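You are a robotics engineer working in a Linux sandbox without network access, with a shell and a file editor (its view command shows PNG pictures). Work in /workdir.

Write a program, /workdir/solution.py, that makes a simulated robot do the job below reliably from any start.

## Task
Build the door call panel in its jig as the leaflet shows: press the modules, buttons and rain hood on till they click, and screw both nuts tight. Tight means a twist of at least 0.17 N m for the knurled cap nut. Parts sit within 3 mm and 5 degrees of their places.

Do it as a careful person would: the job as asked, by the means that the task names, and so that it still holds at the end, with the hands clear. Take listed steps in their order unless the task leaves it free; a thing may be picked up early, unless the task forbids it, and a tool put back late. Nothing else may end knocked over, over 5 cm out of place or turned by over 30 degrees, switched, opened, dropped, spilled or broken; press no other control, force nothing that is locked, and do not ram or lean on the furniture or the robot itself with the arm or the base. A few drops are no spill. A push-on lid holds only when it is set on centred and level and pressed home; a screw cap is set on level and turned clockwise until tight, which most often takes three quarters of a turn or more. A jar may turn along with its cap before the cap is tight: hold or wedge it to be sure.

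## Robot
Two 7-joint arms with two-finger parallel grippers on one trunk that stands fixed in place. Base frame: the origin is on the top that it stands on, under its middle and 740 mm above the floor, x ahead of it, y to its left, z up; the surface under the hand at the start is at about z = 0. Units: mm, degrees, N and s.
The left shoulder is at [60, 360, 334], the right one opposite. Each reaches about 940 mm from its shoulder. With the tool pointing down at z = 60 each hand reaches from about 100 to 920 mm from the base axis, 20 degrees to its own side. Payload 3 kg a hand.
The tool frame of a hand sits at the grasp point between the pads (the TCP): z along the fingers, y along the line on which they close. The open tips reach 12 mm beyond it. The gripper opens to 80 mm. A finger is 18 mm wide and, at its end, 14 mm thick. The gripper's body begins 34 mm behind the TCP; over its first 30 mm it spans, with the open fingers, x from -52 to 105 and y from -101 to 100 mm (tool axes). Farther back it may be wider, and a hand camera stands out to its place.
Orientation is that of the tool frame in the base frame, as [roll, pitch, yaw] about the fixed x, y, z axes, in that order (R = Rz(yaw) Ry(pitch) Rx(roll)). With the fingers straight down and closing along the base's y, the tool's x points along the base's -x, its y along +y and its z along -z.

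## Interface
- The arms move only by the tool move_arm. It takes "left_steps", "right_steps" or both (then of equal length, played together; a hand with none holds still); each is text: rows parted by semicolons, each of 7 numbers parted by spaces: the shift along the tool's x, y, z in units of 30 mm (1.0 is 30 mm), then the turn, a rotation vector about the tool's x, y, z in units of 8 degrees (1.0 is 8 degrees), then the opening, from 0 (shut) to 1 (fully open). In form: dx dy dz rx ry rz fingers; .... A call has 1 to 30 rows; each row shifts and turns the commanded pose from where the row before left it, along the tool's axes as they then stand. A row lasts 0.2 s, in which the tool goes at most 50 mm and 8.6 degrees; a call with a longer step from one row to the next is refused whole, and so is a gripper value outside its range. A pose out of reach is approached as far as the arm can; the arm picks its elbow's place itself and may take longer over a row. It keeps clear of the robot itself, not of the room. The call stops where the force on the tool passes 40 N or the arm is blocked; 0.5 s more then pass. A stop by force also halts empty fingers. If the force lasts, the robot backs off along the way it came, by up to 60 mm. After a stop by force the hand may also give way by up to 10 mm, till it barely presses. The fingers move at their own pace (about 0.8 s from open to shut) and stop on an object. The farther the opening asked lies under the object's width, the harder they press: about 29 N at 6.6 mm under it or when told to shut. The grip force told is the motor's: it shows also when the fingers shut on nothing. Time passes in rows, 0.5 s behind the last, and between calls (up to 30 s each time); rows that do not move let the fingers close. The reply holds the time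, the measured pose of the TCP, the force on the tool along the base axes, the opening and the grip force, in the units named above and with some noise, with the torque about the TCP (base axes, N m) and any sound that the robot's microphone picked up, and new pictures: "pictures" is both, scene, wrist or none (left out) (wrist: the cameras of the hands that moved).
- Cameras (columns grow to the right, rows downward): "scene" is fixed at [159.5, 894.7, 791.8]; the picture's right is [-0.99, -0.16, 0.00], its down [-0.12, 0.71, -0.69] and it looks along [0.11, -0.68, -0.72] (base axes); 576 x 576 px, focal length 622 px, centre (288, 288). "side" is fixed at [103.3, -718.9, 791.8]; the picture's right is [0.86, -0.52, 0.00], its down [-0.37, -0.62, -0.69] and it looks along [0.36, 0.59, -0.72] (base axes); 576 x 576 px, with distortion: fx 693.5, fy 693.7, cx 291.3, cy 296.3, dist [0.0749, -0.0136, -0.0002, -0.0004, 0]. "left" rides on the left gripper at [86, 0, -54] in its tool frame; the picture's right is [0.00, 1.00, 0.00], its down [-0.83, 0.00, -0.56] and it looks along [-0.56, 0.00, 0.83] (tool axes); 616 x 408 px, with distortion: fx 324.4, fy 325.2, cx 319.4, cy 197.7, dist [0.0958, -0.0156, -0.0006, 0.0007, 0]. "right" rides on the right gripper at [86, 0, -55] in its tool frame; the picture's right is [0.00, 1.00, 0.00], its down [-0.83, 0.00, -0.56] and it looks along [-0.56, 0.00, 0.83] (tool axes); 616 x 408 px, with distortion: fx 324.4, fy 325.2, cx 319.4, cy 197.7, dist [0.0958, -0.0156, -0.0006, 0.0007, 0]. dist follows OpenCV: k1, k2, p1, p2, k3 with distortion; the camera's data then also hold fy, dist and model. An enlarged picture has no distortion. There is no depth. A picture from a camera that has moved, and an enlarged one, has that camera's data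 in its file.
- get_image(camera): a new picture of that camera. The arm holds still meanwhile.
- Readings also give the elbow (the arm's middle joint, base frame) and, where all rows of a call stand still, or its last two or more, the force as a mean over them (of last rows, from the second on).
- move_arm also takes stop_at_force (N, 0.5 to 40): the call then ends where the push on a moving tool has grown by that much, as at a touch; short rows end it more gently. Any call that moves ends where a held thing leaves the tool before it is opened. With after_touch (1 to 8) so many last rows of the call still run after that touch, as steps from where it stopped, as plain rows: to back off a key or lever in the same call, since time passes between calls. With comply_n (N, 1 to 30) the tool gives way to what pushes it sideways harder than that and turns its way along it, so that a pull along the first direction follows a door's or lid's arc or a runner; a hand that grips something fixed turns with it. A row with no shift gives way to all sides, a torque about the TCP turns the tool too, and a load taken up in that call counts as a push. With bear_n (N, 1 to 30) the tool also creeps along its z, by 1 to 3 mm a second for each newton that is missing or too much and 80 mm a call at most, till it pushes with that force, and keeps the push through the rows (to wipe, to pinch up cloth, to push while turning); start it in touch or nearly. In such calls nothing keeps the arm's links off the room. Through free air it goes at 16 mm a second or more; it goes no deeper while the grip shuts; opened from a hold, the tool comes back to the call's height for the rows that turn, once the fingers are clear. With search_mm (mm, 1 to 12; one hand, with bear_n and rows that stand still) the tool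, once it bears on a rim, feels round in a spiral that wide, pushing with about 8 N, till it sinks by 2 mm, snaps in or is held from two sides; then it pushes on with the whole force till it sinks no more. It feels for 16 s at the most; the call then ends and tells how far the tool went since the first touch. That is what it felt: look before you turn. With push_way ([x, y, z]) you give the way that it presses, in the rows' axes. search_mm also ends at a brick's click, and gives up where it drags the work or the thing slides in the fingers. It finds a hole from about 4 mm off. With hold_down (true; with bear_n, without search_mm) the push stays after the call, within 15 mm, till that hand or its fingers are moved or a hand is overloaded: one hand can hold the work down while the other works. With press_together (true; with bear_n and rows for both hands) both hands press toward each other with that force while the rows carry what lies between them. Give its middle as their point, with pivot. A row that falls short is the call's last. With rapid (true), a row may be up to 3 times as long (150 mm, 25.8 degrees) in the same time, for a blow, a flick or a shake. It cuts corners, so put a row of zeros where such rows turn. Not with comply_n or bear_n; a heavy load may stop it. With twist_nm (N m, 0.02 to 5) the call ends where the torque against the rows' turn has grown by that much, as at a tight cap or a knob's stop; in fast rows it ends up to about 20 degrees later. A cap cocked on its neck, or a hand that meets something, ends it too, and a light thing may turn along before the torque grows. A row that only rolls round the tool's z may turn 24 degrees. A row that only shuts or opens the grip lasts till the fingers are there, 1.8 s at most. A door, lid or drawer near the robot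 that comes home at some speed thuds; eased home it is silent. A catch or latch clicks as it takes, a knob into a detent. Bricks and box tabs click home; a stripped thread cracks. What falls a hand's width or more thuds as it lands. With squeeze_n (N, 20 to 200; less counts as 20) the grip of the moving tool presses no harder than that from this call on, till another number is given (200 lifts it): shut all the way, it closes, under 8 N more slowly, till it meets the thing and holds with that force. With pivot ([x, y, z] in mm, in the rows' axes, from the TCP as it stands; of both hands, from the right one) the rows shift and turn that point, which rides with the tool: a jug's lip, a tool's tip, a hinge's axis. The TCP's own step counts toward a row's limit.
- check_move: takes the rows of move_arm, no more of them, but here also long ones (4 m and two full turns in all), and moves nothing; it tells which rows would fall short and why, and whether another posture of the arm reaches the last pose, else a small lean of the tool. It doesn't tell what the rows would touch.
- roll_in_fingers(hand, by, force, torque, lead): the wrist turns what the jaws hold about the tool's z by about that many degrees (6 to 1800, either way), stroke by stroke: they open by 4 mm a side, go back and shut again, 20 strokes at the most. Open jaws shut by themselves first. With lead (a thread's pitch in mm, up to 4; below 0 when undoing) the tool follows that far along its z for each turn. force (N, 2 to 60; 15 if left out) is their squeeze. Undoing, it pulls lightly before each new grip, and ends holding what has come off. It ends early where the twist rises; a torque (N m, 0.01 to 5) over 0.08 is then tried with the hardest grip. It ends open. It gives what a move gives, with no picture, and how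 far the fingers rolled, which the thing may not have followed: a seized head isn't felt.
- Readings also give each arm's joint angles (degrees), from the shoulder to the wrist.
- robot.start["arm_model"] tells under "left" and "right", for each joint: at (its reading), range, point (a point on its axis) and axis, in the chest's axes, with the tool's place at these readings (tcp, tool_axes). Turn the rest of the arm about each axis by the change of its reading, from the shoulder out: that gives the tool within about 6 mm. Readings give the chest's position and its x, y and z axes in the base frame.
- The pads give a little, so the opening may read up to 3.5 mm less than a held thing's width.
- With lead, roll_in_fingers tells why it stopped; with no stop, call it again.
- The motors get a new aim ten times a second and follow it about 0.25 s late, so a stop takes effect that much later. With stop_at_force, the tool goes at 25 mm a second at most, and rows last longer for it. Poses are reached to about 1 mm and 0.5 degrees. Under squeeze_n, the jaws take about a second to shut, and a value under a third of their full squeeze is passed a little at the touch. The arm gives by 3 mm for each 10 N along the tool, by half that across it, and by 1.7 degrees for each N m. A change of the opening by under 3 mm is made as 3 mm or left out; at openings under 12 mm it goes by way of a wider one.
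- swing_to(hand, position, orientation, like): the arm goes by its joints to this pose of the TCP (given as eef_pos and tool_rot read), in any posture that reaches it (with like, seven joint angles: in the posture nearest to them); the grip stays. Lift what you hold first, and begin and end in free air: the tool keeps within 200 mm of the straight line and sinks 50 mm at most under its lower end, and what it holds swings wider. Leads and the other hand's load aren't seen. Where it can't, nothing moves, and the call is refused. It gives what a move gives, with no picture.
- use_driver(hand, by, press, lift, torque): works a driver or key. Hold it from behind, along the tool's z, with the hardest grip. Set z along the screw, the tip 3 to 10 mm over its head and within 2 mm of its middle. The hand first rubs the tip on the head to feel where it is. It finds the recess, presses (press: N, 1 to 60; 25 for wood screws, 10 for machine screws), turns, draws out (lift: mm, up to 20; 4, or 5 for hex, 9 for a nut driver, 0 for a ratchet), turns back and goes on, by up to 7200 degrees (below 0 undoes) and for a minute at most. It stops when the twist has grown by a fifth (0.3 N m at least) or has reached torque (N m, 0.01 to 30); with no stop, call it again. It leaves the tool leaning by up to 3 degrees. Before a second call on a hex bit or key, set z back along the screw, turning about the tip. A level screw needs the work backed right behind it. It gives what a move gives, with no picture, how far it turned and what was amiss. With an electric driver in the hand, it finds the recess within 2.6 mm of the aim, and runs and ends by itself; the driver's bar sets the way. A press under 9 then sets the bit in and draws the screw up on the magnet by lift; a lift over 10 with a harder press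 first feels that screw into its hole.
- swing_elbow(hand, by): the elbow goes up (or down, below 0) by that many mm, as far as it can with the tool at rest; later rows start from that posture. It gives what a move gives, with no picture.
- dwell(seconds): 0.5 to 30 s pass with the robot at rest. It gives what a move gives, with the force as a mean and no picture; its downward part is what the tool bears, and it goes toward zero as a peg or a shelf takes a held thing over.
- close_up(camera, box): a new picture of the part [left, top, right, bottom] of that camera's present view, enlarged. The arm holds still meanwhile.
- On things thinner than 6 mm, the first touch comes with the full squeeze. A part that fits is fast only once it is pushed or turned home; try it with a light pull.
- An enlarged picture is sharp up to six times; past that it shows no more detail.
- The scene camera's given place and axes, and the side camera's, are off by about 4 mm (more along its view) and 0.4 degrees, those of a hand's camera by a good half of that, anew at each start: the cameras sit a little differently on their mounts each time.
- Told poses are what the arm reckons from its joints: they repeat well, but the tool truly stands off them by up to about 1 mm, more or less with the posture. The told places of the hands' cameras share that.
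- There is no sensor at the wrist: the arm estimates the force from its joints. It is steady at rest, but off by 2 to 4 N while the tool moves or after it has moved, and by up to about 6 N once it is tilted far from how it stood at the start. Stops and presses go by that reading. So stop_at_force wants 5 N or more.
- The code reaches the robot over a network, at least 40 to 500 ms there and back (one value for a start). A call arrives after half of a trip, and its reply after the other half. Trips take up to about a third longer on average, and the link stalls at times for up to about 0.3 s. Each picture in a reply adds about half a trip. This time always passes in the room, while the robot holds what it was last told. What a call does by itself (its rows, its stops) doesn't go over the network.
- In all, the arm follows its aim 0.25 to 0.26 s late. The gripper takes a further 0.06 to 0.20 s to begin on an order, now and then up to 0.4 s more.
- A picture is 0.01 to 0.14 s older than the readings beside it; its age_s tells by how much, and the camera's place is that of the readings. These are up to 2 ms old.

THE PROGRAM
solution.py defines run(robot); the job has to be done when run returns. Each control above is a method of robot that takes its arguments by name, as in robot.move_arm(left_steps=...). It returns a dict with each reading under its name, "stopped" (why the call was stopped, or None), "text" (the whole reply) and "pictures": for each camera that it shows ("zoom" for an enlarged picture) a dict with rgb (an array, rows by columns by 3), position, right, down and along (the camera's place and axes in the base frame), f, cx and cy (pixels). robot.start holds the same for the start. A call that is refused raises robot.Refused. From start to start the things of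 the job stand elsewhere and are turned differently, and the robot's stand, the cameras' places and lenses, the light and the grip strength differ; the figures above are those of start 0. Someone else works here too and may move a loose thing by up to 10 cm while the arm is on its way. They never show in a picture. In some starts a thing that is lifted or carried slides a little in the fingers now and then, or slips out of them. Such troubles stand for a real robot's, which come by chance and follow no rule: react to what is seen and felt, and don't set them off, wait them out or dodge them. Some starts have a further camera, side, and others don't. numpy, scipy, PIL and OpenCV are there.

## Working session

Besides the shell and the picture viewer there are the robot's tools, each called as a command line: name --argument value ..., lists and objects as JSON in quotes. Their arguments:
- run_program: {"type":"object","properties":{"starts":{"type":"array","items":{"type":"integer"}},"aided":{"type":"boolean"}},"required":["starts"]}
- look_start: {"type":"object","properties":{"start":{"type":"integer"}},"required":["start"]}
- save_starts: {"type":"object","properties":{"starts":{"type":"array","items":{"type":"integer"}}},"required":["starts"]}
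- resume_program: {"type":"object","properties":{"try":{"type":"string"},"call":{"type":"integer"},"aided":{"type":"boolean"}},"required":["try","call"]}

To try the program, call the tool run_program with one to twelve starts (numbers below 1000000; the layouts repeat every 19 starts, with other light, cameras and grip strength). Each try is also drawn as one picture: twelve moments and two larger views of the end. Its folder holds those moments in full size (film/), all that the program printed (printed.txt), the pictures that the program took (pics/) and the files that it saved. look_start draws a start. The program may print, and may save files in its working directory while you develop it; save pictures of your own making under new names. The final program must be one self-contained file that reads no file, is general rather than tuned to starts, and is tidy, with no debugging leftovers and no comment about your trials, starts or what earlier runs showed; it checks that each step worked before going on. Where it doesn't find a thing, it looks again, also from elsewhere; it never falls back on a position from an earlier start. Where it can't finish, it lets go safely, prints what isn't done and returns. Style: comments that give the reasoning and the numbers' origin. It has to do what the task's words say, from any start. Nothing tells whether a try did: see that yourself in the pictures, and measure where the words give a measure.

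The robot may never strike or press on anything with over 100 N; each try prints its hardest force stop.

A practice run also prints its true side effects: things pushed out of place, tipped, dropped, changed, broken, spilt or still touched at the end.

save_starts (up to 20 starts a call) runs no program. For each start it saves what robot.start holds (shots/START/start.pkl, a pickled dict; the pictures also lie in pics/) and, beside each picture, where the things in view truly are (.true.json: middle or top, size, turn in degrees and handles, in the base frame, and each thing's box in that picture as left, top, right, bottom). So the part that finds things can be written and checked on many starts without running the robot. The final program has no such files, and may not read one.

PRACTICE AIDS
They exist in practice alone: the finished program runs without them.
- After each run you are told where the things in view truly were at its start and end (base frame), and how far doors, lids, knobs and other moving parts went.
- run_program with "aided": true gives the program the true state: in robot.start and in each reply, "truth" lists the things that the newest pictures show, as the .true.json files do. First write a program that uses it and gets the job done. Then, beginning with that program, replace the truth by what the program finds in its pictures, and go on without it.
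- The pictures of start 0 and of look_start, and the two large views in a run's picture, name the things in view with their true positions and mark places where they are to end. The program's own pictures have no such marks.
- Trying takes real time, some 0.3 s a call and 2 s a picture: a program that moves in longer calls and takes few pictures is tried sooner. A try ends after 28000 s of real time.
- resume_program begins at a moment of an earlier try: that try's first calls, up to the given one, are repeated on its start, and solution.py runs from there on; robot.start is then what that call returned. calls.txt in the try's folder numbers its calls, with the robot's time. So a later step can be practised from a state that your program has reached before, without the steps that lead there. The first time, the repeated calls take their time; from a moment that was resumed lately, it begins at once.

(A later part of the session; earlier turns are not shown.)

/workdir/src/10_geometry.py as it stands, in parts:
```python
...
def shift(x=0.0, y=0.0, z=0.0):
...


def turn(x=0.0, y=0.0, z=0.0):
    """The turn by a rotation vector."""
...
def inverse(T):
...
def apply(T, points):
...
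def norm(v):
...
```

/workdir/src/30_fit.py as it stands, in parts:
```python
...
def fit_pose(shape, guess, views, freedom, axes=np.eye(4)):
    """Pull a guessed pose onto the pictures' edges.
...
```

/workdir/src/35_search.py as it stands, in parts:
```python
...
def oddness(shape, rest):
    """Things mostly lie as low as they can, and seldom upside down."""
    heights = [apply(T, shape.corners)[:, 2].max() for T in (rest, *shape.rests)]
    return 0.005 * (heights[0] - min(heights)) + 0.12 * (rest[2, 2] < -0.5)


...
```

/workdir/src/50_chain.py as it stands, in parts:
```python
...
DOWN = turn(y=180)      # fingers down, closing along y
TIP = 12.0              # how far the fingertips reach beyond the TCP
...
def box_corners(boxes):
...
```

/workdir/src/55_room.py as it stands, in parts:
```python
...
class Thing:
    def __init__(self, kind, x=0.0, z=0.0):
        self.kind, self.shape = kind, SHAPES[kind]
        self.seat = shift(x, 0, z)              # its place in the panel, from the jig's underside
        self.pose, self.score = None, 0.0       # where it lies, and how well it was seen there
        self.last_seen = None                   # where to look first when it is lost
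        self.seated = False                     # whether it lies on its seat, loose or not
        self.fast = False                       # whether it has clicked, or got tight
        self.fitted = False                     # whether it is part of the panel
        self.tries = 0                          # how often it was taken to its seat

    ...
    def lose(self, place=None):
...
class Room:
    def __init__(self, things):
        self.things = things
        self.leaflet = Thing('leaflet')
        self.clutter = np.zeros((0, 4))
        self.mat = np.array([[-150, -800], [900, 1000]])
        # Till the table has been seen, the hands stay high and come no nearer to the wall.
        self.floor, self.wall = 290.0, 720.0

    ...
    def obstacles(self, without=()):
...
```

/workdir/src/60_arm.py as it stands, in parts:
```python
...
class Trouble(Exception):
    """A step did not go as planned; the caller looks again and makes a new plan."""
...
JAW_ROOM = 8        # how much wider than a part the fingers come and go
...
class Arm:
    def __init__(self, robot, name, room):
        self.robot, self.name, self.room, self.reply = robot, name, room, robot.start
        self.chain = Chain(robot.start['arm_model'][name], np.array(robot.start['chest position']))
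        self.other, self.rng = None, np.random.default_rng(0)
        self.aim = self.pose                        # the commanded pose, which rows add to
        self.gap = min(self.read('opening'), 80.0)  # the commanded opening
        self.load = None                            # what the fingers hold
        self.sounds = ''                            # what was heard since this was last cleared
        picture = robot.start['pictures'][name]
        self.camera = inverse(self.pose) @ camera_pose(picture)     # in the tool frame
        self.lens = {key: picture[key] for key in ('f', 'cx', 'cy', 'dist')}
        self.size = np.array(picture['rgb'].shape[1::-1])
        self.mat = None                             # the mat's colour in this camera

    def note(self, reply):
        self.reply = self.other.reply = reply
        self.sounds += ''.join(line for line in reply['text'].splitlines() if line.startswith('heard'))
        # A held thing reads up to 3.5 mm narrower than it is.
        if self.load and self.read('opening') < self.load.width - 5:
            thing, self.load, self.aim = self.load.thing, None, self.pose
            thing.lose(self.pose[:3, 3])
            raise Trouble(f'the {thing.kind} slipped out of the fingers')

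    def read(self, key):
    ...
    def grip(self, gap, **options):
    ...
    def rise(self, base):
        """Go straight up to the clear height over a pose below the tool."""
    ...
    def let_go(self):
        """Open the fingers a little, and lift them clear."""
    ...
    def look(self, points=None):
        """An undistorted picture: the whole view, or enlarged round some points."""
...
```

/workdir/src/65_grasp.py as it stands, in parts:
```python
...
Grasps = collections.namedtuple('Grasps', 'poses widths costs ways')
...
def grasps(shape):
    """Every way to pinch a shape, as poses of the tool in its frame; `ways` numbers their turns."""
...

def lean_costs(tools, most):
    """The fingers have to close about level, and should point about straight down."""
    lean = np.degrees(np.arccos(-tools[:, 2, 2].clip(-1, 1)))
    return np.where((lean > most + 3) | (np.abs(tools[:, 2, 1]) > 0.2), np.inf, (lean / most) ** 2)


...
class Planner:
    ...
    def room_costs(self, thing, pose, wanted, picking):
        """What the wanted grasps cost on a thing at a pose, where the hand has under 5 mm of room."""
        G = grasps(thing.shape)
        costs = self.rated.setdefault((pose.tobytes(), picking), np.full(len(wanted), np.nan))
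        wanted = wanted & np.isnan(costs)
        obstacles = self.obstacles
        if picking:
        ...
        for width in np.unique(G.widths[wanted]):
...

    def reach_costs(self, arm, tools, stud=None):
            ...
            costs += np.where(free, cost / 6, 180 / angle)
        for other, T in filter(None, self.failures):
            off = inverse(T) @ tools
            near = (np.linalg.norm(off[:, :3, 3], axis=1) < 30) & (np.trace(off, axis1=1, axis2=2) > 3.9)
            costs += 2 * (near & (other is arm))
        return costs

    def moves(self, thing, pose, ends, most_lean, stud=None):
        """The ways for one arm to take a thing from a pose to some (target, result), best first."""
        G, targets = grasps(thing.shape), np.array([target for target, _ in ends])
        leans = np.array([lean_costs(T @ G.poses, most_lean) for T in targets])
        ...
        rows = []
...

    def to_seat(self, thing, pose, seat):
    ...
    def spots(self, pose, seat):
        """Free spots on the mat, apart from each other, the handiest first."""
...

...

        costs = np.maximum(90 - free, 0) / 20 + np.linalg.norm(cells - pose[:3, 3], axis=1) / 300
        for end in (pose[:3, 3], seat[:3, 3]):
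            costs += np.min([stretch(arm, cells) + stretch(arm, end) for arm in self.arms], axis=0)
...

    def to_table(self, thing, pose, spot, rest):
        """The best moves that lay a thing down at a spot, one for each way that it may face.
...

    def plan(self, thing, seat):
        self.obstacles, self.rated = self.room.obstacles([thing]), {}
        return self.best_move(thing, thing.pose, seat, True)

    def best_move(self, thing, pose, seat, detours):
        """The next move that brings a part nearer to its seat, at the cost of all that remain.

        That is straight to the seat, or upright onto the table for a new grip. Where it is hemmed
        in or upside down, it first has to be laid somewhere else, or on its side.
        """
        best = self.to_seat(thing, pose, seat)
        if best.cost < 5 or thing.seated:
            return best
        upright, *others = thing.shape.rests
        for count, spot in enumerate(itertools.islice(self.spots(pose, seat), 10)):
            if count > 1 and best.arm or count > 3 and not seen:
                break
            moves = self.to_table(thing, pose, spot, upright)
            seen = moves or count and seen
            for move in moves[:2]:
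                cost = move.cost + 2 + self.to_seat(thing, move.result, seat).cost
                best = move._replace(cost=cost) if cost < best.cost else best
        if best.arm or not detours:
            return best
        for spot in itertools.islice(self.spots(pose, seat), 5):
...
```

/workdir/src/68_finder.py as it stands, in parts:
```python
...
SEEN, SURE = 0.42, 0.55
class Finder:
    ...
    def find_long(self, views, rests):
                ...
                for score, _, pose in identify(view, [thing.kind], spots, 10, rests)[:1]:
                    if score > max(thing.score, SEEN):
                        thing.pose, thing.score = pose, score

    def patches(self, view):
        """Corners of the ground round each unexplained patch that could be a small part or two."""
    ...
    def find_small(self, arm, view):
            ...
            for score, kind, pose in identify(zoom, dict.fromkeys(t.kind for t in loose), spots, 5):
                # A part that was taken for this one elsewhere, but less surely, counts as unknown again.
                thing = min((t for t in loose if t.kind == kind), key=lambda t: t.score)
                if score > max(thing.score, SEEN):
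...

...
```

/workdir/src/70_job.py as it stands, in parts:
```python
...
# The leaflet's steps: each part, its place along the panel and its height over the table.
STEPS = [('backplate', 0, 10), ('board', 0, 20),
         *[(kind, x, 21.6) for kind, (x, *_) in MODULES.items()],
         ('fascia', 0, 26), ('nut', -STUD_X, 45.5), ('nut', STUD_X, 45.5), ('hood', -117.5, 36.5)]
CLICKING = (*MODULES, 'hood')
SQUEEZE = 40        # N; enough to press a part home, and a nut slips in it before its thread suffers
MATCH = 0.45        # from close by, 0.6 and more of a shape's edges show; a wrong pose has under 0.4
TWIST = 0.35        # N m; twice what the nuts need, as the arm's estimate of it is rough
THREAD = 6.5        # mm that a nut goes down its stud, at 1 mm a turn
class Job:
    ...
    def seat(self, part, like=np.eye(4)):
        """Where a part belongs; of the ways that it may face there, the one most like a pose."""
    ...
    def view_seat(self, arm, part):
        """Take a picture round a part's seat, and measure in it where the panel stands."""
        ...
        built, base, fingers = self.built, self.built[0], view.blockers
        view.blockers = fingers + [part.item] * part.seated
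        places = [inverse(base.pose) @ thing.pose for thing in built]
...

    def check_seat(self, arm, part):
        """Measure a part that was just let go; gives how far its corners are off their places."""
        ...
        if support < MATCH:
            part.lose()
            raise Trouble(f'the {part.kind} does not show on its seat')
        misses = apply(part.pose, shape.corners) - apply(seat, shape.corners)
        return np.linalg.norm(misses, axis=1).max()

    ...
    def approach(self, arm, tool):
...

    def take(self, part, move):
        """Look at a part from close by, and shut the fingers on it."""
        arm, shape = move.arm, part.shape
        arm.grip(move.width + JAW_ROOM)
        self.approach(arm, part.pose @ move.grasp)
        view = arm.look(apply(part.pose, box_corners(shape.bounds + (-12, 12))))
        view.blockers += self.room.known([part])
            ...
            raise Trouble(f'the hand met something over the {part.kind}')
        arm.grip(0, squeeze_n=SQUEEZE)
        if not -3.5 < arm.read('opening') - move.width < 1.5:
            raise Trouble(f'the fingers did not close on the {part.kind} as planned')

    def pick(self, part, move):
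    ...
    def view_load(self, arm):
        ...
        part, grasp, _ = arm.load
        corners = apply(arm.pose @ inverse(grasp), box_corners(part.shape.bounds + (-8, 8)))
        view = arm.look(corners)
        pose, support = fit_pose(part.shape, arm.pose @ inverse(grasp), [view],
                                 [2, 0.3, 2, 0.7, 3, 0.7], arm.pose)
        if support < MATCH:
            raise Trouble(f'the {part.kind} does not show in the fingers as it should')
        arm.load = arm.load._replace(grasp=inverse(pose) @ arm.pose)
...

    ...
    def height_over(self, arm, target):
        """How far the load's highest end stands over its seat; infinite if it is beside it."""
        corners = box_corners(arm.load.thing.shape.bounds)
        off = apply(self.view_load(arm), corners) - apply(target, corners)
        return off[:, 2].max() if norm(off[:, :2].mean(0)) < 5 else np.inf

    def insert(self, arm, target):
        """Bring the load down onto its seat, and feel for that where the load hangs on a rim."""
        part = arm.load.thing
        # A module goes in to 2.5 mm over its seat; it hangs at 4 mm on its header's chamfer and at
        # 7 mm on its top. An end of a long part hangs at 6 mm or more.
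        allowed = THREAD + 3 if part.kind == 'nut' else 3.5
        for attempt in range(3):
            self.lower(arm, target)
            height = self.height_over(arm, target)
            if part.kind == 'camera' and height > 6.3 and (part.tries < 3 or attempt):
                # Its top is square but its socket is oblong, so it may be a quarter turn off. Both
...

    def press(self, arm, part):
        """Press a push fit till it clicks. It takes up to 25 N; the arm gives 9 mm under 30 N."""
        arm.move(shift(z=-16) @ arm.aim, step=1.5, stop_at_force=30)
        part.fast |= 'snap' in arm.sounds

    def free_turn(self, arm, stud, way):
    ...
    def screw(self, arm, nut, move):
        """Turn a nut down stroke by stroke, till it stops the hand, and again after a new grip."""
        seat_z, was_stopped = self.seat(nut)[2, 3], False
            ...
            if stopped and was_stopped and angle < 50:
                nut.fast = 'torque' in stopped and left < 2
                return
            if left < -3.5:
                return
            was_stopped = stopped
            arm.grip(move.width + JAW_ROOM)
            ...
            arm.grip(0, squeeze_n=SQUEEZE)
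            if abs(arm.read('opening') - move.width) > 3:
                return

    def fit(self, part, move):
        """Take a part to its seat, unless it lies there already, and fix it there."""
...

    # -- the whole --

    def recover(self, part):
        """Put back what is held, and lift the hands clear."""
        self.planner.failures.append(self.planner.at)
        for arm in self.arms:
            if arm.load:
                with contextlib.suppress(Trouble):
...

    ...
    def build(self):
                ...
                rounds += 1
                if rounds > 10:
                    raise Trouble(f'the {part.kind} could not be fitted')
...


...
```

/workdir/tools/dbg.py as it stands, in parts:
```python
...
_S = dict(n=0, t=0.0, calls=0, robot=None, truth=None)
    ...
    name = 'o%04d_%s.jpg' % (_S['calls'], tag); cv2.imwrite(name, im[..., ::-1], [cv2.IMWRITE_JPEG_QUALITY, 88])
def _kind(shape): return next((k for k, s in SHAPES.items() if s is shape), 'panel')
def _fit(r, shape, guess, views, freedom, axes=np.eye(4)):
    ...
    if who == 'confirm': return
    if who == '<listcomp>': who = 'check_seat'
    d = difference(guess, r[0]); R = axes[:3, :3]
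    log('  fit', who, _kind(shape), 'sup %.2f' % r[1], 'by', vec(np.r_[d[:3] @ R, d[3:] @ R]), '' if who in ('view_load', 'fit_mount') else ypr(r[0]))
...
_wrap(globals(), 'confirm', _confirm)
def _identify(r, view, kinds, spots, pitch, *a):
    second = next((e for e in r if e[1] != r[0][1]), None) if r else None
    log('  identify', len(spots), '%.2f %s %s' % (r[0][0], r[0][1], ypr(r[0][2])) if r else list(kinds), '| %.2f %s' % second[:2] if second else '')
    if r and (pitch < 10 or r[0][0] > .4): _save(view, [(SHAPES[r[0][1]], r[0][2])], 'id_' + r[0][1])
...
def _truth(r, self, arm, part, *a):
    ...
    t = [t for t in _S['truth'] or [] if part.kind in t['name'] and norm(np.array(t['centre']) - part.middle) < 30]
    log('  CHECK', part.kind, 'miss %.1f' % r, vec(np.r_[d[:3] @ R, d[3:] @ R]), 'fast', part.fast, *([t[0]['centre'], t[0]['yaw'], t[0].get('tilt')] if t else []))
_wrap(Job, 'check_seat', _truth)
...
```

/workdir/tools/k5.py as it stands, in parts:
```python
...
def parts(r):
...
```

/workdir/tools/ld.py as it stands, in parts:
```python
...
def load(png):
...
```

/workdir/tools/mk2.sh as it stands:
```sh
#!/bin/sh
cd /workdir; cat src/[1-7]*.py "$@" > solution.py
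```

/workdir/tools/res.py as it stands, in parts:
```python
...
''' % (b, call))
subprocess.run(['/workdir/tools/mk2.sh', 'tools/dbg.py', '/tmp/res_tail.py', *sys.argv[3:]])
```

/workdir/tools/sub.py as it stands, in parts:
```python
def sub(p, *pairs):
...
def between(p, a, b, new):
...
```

```bash
cd /workdir/tools; cat > /tmp/e.py <<'E'
from sub import *
# planner
between('src/65_grasp.py','    def plan(self',None,'''    def plan(self, thing, seat):
        self.obstacles, self.rated = self.room.obstacles([thing]), {}
        return self.best_move(thing, thing.pose, seat, 0 if thing.seated else 3, 20)

    def best_move(self, thing, pose, seat, stops, spots):
        """The next move that brings a part nearer to its seat, at the cost of all that remain.

        On its way the part may be laid down so many times, for each at one of so many spots: to
        get it out of a tight place, to pass it to the other arm, or to turn it a quarter over.
        """
        best = self.to_seat(thing, pose, seat)
        for rest in thing.shape.rests:
            onward = round(1 - rest[2, 2])      # the quarter turns that are left to do from there
            if onward >= stops or rest[2, 2] < pose[2, 2] - 0.8:
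                continue
            for count, spot in enumerate(itertools.islice(self.spots(pose, seat), spots)):
                # A move costs about 3 and a stop 2. The longer the search, the less it asks for.
                if best.cost < 5 * (onward + 1) + 0.7 * count:
                    break
                for move in self.to_table(thing, pose, spot, rest)[:2]:
                    cost = move.cost + 2 + self.best_move(thing, move.result, seat, onward, 5).cost
                    best = move._replace(cost=cost) if cost < best.cost else best
        return best
''')
sub('src/65_grasp.py',
('''def lean_costs(''','''def hood_presses():
    """Poses with a fingertip 8 mm over each side wall of the hood, to press it down evenly."""
    rows = []
    for yaw, flip, lean in itertools.product((0, -15, 15, -30, 30), (0, 180), (0, -15, 15)):
        T = shift(-4, 0, 41) @ turn(z=yaw + flip) @ turn(y=lean) @ DOWN @ shift(z=-TIP)
        gap = 52 / math.cos(math.radians(yaw)) - 14     # the walls' middles, less a finger
        rows.append((T, gap - JAW_ROOM, abs(yaw) / 15, len(rows)))
    return Grasps(*map(np.array, zip(*rows)))


def holds(thing):
    return hood_presses() if thing.kind == 'hood' and thing.seated else grasps(thing.shape)


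def lean_costs('''),
('''        G = grasps(thing.shape)
        costs = self''','''        G = holds(thing)
        costs = self'''),
('G, targets = grasps(thing.shape), np','G, targets = holds(thing), np'),
('''        for other, T in filter(None, self.failures):
            off = inverse(T) @ tools
            near = (np.linalg.norm(off[:, :3, 3], axis=1) < 30) & (np.trace(off, axis1=1, axis2=2) > 3.9)
            costs += 2 * (near & (other is arm))
        return costs
''','''        failed = np.zeros(len(tools))
        for other, T in filter(None, self.failures):
            off = inverse(T) @ tools
            alike = np.trace(off, axis1=1, axis2=2) > 3.9       # turned by under 18 degrees
            failed += (other is arm) & alike & (np.linalg.norm(off[:, :3, 3], axis=1) < 30)
        return costs + failed ** 2
'''),
('''        for end in (pose[:3, 3], seat[:3, 3]):''','''        costs += np.maximum(200 - cells[:, 0], 0) / 100     # between the bases, room is short
        for end in (pose[:3, 3], seat[:3, 3]):'''))
# sounds are the room's
sub('src/60_arm.py',
("""        self.sounds = ''                            # what was heard since this was last cleared
""",""),
("""        self.sounds += ''.join(line for line in reply['text'].splitlines() if line.startswith('heard'))
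""","""        self.room.snapped |= any(line.startswith('heard') and 'snap' in line
                                 for line in reply['text'].splitlines())
"""))
sub('src/55_room.py',
("""        self.clutter = np.zeros((0, 4))
""","""        self.clutter = np.zeros((0, 4))
        self.snapped = False        # whether a click was heard since a part was last picked up
"""),
("""        self.fast = False                       # whether it has clicked, or got tight
""",""))
sub('src/70_job.py',
("fingers + [part.item] * part.seated","fingers + ([part.item] if part.seated else [])"),
("('board', 0, 20),","('board', 0, 20.6),"),("(kind, x, 21.6)","(kind, x, 22.3)"),
('''    def take(self, part, move):
        """Look at a part from close by, and shut the fingers on it."""
''','''    def reach(self, part, move):
        """Look at a part from close by, and bring the open fingers to it."""
'''),
('''        arm.grip(0, squeeze_n=SQUEEZE)
        if not -3.5 < arm.read('opening') - move.width < 1.5:
''','''
    def take(self, part, move):
        self.reach(part, move)
        move.arm.grip(0, squeeze_n=SQUEEZE)
        if not -3.5 < move.arm.read('opening') - move.width < 1.5:
'''),
('''        part.lose()
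        arm.rise(arm.aim)
''','''        self.room.snapped = False
        part.lose()
        arm.rise(arm.aim)
'''),
('''        corners = apply(arm.pose @ inverse(grasp), box_corners(part.shape.bounds + (-8, 8)))
        view = arm.look(corners)
        pose, support = fit_pose(part.shape, arm.pose @ inverse(grasp), [view],
                                 [2, 0.3, 2, 0.7, 3, 0.7], arm.pose)
        if support < MATCH:
''','''        guess = arm.pose @ inverse(grasp)
        view = arm.look(apply(guess, box_corners(part.shape.bounds + (-10, 10))))
        pose, support = fit_pose(part.shape, guess, [view], [2, 0.3, 2, 0.7, 3, 0.7], arm.pose)
        if support < GOOD:      # it may have slid, or swung about the line between the pads
            guesses = [arm.pose @ shift(x, 0, z) @ turn(y=angle) @ inverse(grasp)
                       for x, z, angle in itertools.product((-4, 4), (-2, 5), (0, -14, 14))]
            fits = [fit_pose(part.shape, T, [view], [3, 0.3, 3, 1, 5, 1], arm.pose) for T in guesses]
            pose, support = max([(pose, support + 0.05), *fits], key=lambda fit: fit[1])
        if support < MATCH:
'''),
('''MATCH = 0.45        # from close by, 0.6 and more of a shape's edges show; a wrong pose has under 0.4
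''','''GOOD, MATCH = 0.56, 0.45    # from close by, 0.6 and more of a shape's edges show; of a wrong pose's, 0.4
'''),
('''        corners = box_corners(arm.load.thing.shape.bounds)
''','''        if self.room.snapped:
            return 0.0
        corners = box_corners(arm.load.thing.shape.bounds)
'''),
('''        # A module goes in to 2.5 mm over its seat; it hangs at 4 mm on its header's chamfer and at
        # 7 mm on its top. An end of a long part hangs at 6 mm or more.
        allowed = THREAD + 3 if part.kind == 'nut' else 3.5
''','''        # A module goes in to 2 mm over its seat; it hangs at 3.5 mm on its header's chamfer and at
        # 6.5 mm on its top. An end of a long part hangs at 5 mm or more.
        allowed = THREAD + 0.7 if part.kind == 'nut' else 3.0
'''),
("height > 6.3","height > 5.6"),
('''        arm.move(shift(z=-16) @ arm.aim, step=1.5, stop_at_force=30)
        part.fast |= 'snap' in arm.sounds
''','''        arm.move(shift(z=-16 - clearance) @ arm.aim, step=1.5, stop_at_force=30)
'''),
("def press(self, arm, part):","def press(self, arm, clearance=0):"),
('''        """Turn a nut down stroke by stroke, till it stops the hand, and again after a new grip."""''',
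'''        """Turn a nut down stroke by stroke; it is tight if it stops the hand twice in a row."""'''),
('''                nut.fast = 'torque' in stopped and left < 2
                return
            if left < -3.5:
                return
''','''                return 'torque' in stopped and left < 2
            if left < -3.5:
                break
'''),
('''            if abs(arm.read('opening') - move.width) > 3:
                return
''','''            if abs(arm.read('opening') - move.width) > 3:
                break
        return False
'''),
('''        self.planner.failures.append(self.planner.at)
''','''        self.planner.failures.append(self.planner.at)
        self.planner.at = None
'''),
("rounds > 10","rounds > 18"))
between('src/70_job.py','    def fit(self','    # -- the whole','''    def put_on(self, part, move):
        """Carry a part to its seat; the fingers still hold it there."""
        # The arm's errors change with its posture, so the seat is measured in the one that counts.
        arm = move.arm
        arm.grip(move.width + JAW_ROOM)
        self.approach(arm, move.target @ move.grasp)
        self.view_seat(arm, part)
        target = self.seat(part, move.target)
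        self.pick(part, move)
        self.approach(arm, target @ arm.load.grasp)
        part.tries += 1
        self.insert(arm, target)

    def fit(self, part, move):
        """Take a part to its seat, unless it lies there already, and fix it there."""
        arm = move.arm
        if part.seated and part.kind == 'hood':
            self.reach(part, move)
            self.press(arm, 8)
        else:
            (self.take if part.seated else self.put_on)(part, move)
            # Pressed by one wall, the hood would only tilt.
            if part.kind in CLICKING and move.width > 10:
                self.press(arm)
        fast = self.screw(arm, part, move) if part.kind == 'nut' else part.kind not in CLICKING
        arm.let_go()
        if not (part.kind in CLICKING and self.room.snapped):
            miss = self.check_seat(arm, part)
            if miss > 3.5 or not fast:
                # A part that only lacks its last push or turns stays there; any other is taken off.
                part.seated = miss < (THREAD + 3 if part.kind == 'nut' else 4.5 * (not fast))
                raise Trouble(f'the {part.kind} is not home yet')
        if part is not self.parts[0]:
            part.pose = self.seat(part, part.pose)
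        part.fitted = True

''')
sub('src/35_search.py',("0.12 * (rest[2, 2] < -0.5)","0.04 * (rest[2, 2] < -0.5)"))
sub('src/68_finder.py',
("""                # A part that was taken for this one elsewhere, but less surely, counts as unknown again.
""","""                # What was taken for this part elsewhere, but much less surely, is unknown again.
"""),
("""                if score > max(thing.score, SEEN):
                    thing.pose, thing.score = pose, score
                    break
""","""                if score > max(thing.score + 0.1 * (thing.score >= SURE), SEEN):
                    thing.pose, thing.score = pose, score
                    break
"""))
sub('tools/dbg.py',("'fast', part.fast, ",""),
("    if who == '<listcomp>': who = 'check_seat'\n","    if who == '<listcomp>': who = sys._getframe(3).f_code.co_name\n    if who == 'view_load' and freedom[0] == 3 and r[1] < .45: return\n"),
("def _identify(r, view, kinds, spots, pitch, *a):\n","def _identify(r, view, kinds, spots, pitch, *a):\n    if pitch < 10: _keep(view, 'id', spots=spots, kinds=list(kinds))\n"),
("def _kind(shape)","""def _keep(view, tag, **more):
    import pickle
    pickle.dump(dict(rgb=cv2.imencode('.png', view.rgb)[1], f=view.f, centre=view.centre, pose=view.pose, mat=view.mat, robot=view.robot, truth=_S['truth'], **more), open('v%04d_%s.pkl' % (_S['calls'], tag), 'wb'))
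def _kind(shape)"""))
E
python3 - < /tmp/e.py; cat dev.py; cd ..; tools/mk2.sh tools/dbg.py; cd tools; (OMP_NUM_THREADS=1 python3 dry.py 037_start2008 476; OMP_NUM_THREADS=1 python3 dry.py 11 13 4) & (OMP_NUM_THREADS=1 python3 dry.py 1 6 8 9 ) ; wait
```

```text
import sys, glob, json, os
sys.path.insert(0,'/workdir/tools')
from ld import load
for _f in sorted(glob.glob('/workdir/src/*.py')):
    exec(compile(open(_f).read(),_f,'exec'),globals())
from PIL import Image
def overlay(view, items, scale=1):
    im=cv2.resize(view.rgb,None,fx=scale,fy=scale,interpolation=cv2.INTER_CUBIC)
    for shape,T in items:
        idx=view.visible(shape,T)
        for u,v in (view.project(apply(T,shape.points[idx]))+.5)*scale-.5:
            cv2.circle(im,(int(u*16),int(v*16)),14,(255,0,255),-1,cv2.LINE_AA,4)
    return im
def sheet(ims,out,cols,scale=1.0):
    ims=[cv2.resize(i,None,fx=scale,fy=scale,interpolation=cv2.INTER_AREA) for i in ims]
    w=max(i.shape[1] for i in ims); h=max(i.shape[0] for i in ims); rows=(len(ims)+cols-1)//cols
    M=np.zeros((h*rows,w*cols,3),np.uint8)
    for k,i in enumerate(ims): M[(k//cols)*h:(k//cols)*h+i.shape[0],(k%cols)*w:(k%cols)*w+i.shape[1]]=i
    Image.fromarray(M).save(out)
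def fmt(T): return str(np.r_[T[:3,3],rotvec(T)].round(2).tolist())
def ypr(T): return str(np.r_[T[:3,3],Rotation.from_matrix(T[:3,:3]).as_euler('xyz',degrees=True)].round(2).tolist())
1 T58 sw276 boa l 7.1 w11 l30/30
6 T35 sw234 boa l 7.0 w28 l15/15
8 T75 sw226 cam r 5.1 w29 l-15/-15 | yel l 10.2 w25 l-15/-15>(359,-106) | nut r 7.9 w22 l0/0 | hoo r 5.8 w3 l-15/-15
2008 T209 sw228 red l 10.5 w30 l0/0>(410,-20) | gre l 9.2 w30 l0/0>(420,-13) | nut l 18.6 w22 l0/0>(410,100) | nut r 13.9 w22 l-15/-15 | hoo r 6.4 w2 l-30/-30
9 T79 sw263 gre l 9.6 w25 l0/0>(517,-160) | blu l 9.0 w30 l-15/-15>(540,-133) | nut l 5.6 w22 l-15/-15
11 T124 sw312 cam r 5.1 w29 l-15/-15 | nut r 7.8 w22 l0/0 | hoo r 7.1 w2 l-15/-15
13 T150 sw249 cam r 6.0 w29 l-15/-15 | spe r 5.7 w30 l-15/-15 | gre r 9.2 w30 l45/-30>(450,-80) | nut r 18.2 w22 l-15/-15 | hoo r 6.4 w2 l-30/-30
Still running in the background as job /tmp/bash_jobs.1000/c6d867cb469c (pid 8192).
```

```bash
sleep 45; cat /tmp/bash_jobs.1000/c6d867cb469c/stdout | tail -1; cd /workdir; tools/mk2.sh tools/dbg.py; python3 -c "
import ast;ast.parse(open('solution.py').read())"; python3 -m pyflakes solution.py 2>&1 | head -5
```

```text
4 T157 sw245 boa l 9.3 w28 l-30/-30>(570,-120) | cam r 5.1 w29 l-15/-15 | blu r 9.2 w25 l-15/-15>(257,-20) | nut l 16.2 w22 l-15/-15>(470,-60) | nut r 7.9 w22 l0/0 | hoo r 6.1 w3 l0/0
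python3.13: No module named pyflakes
```

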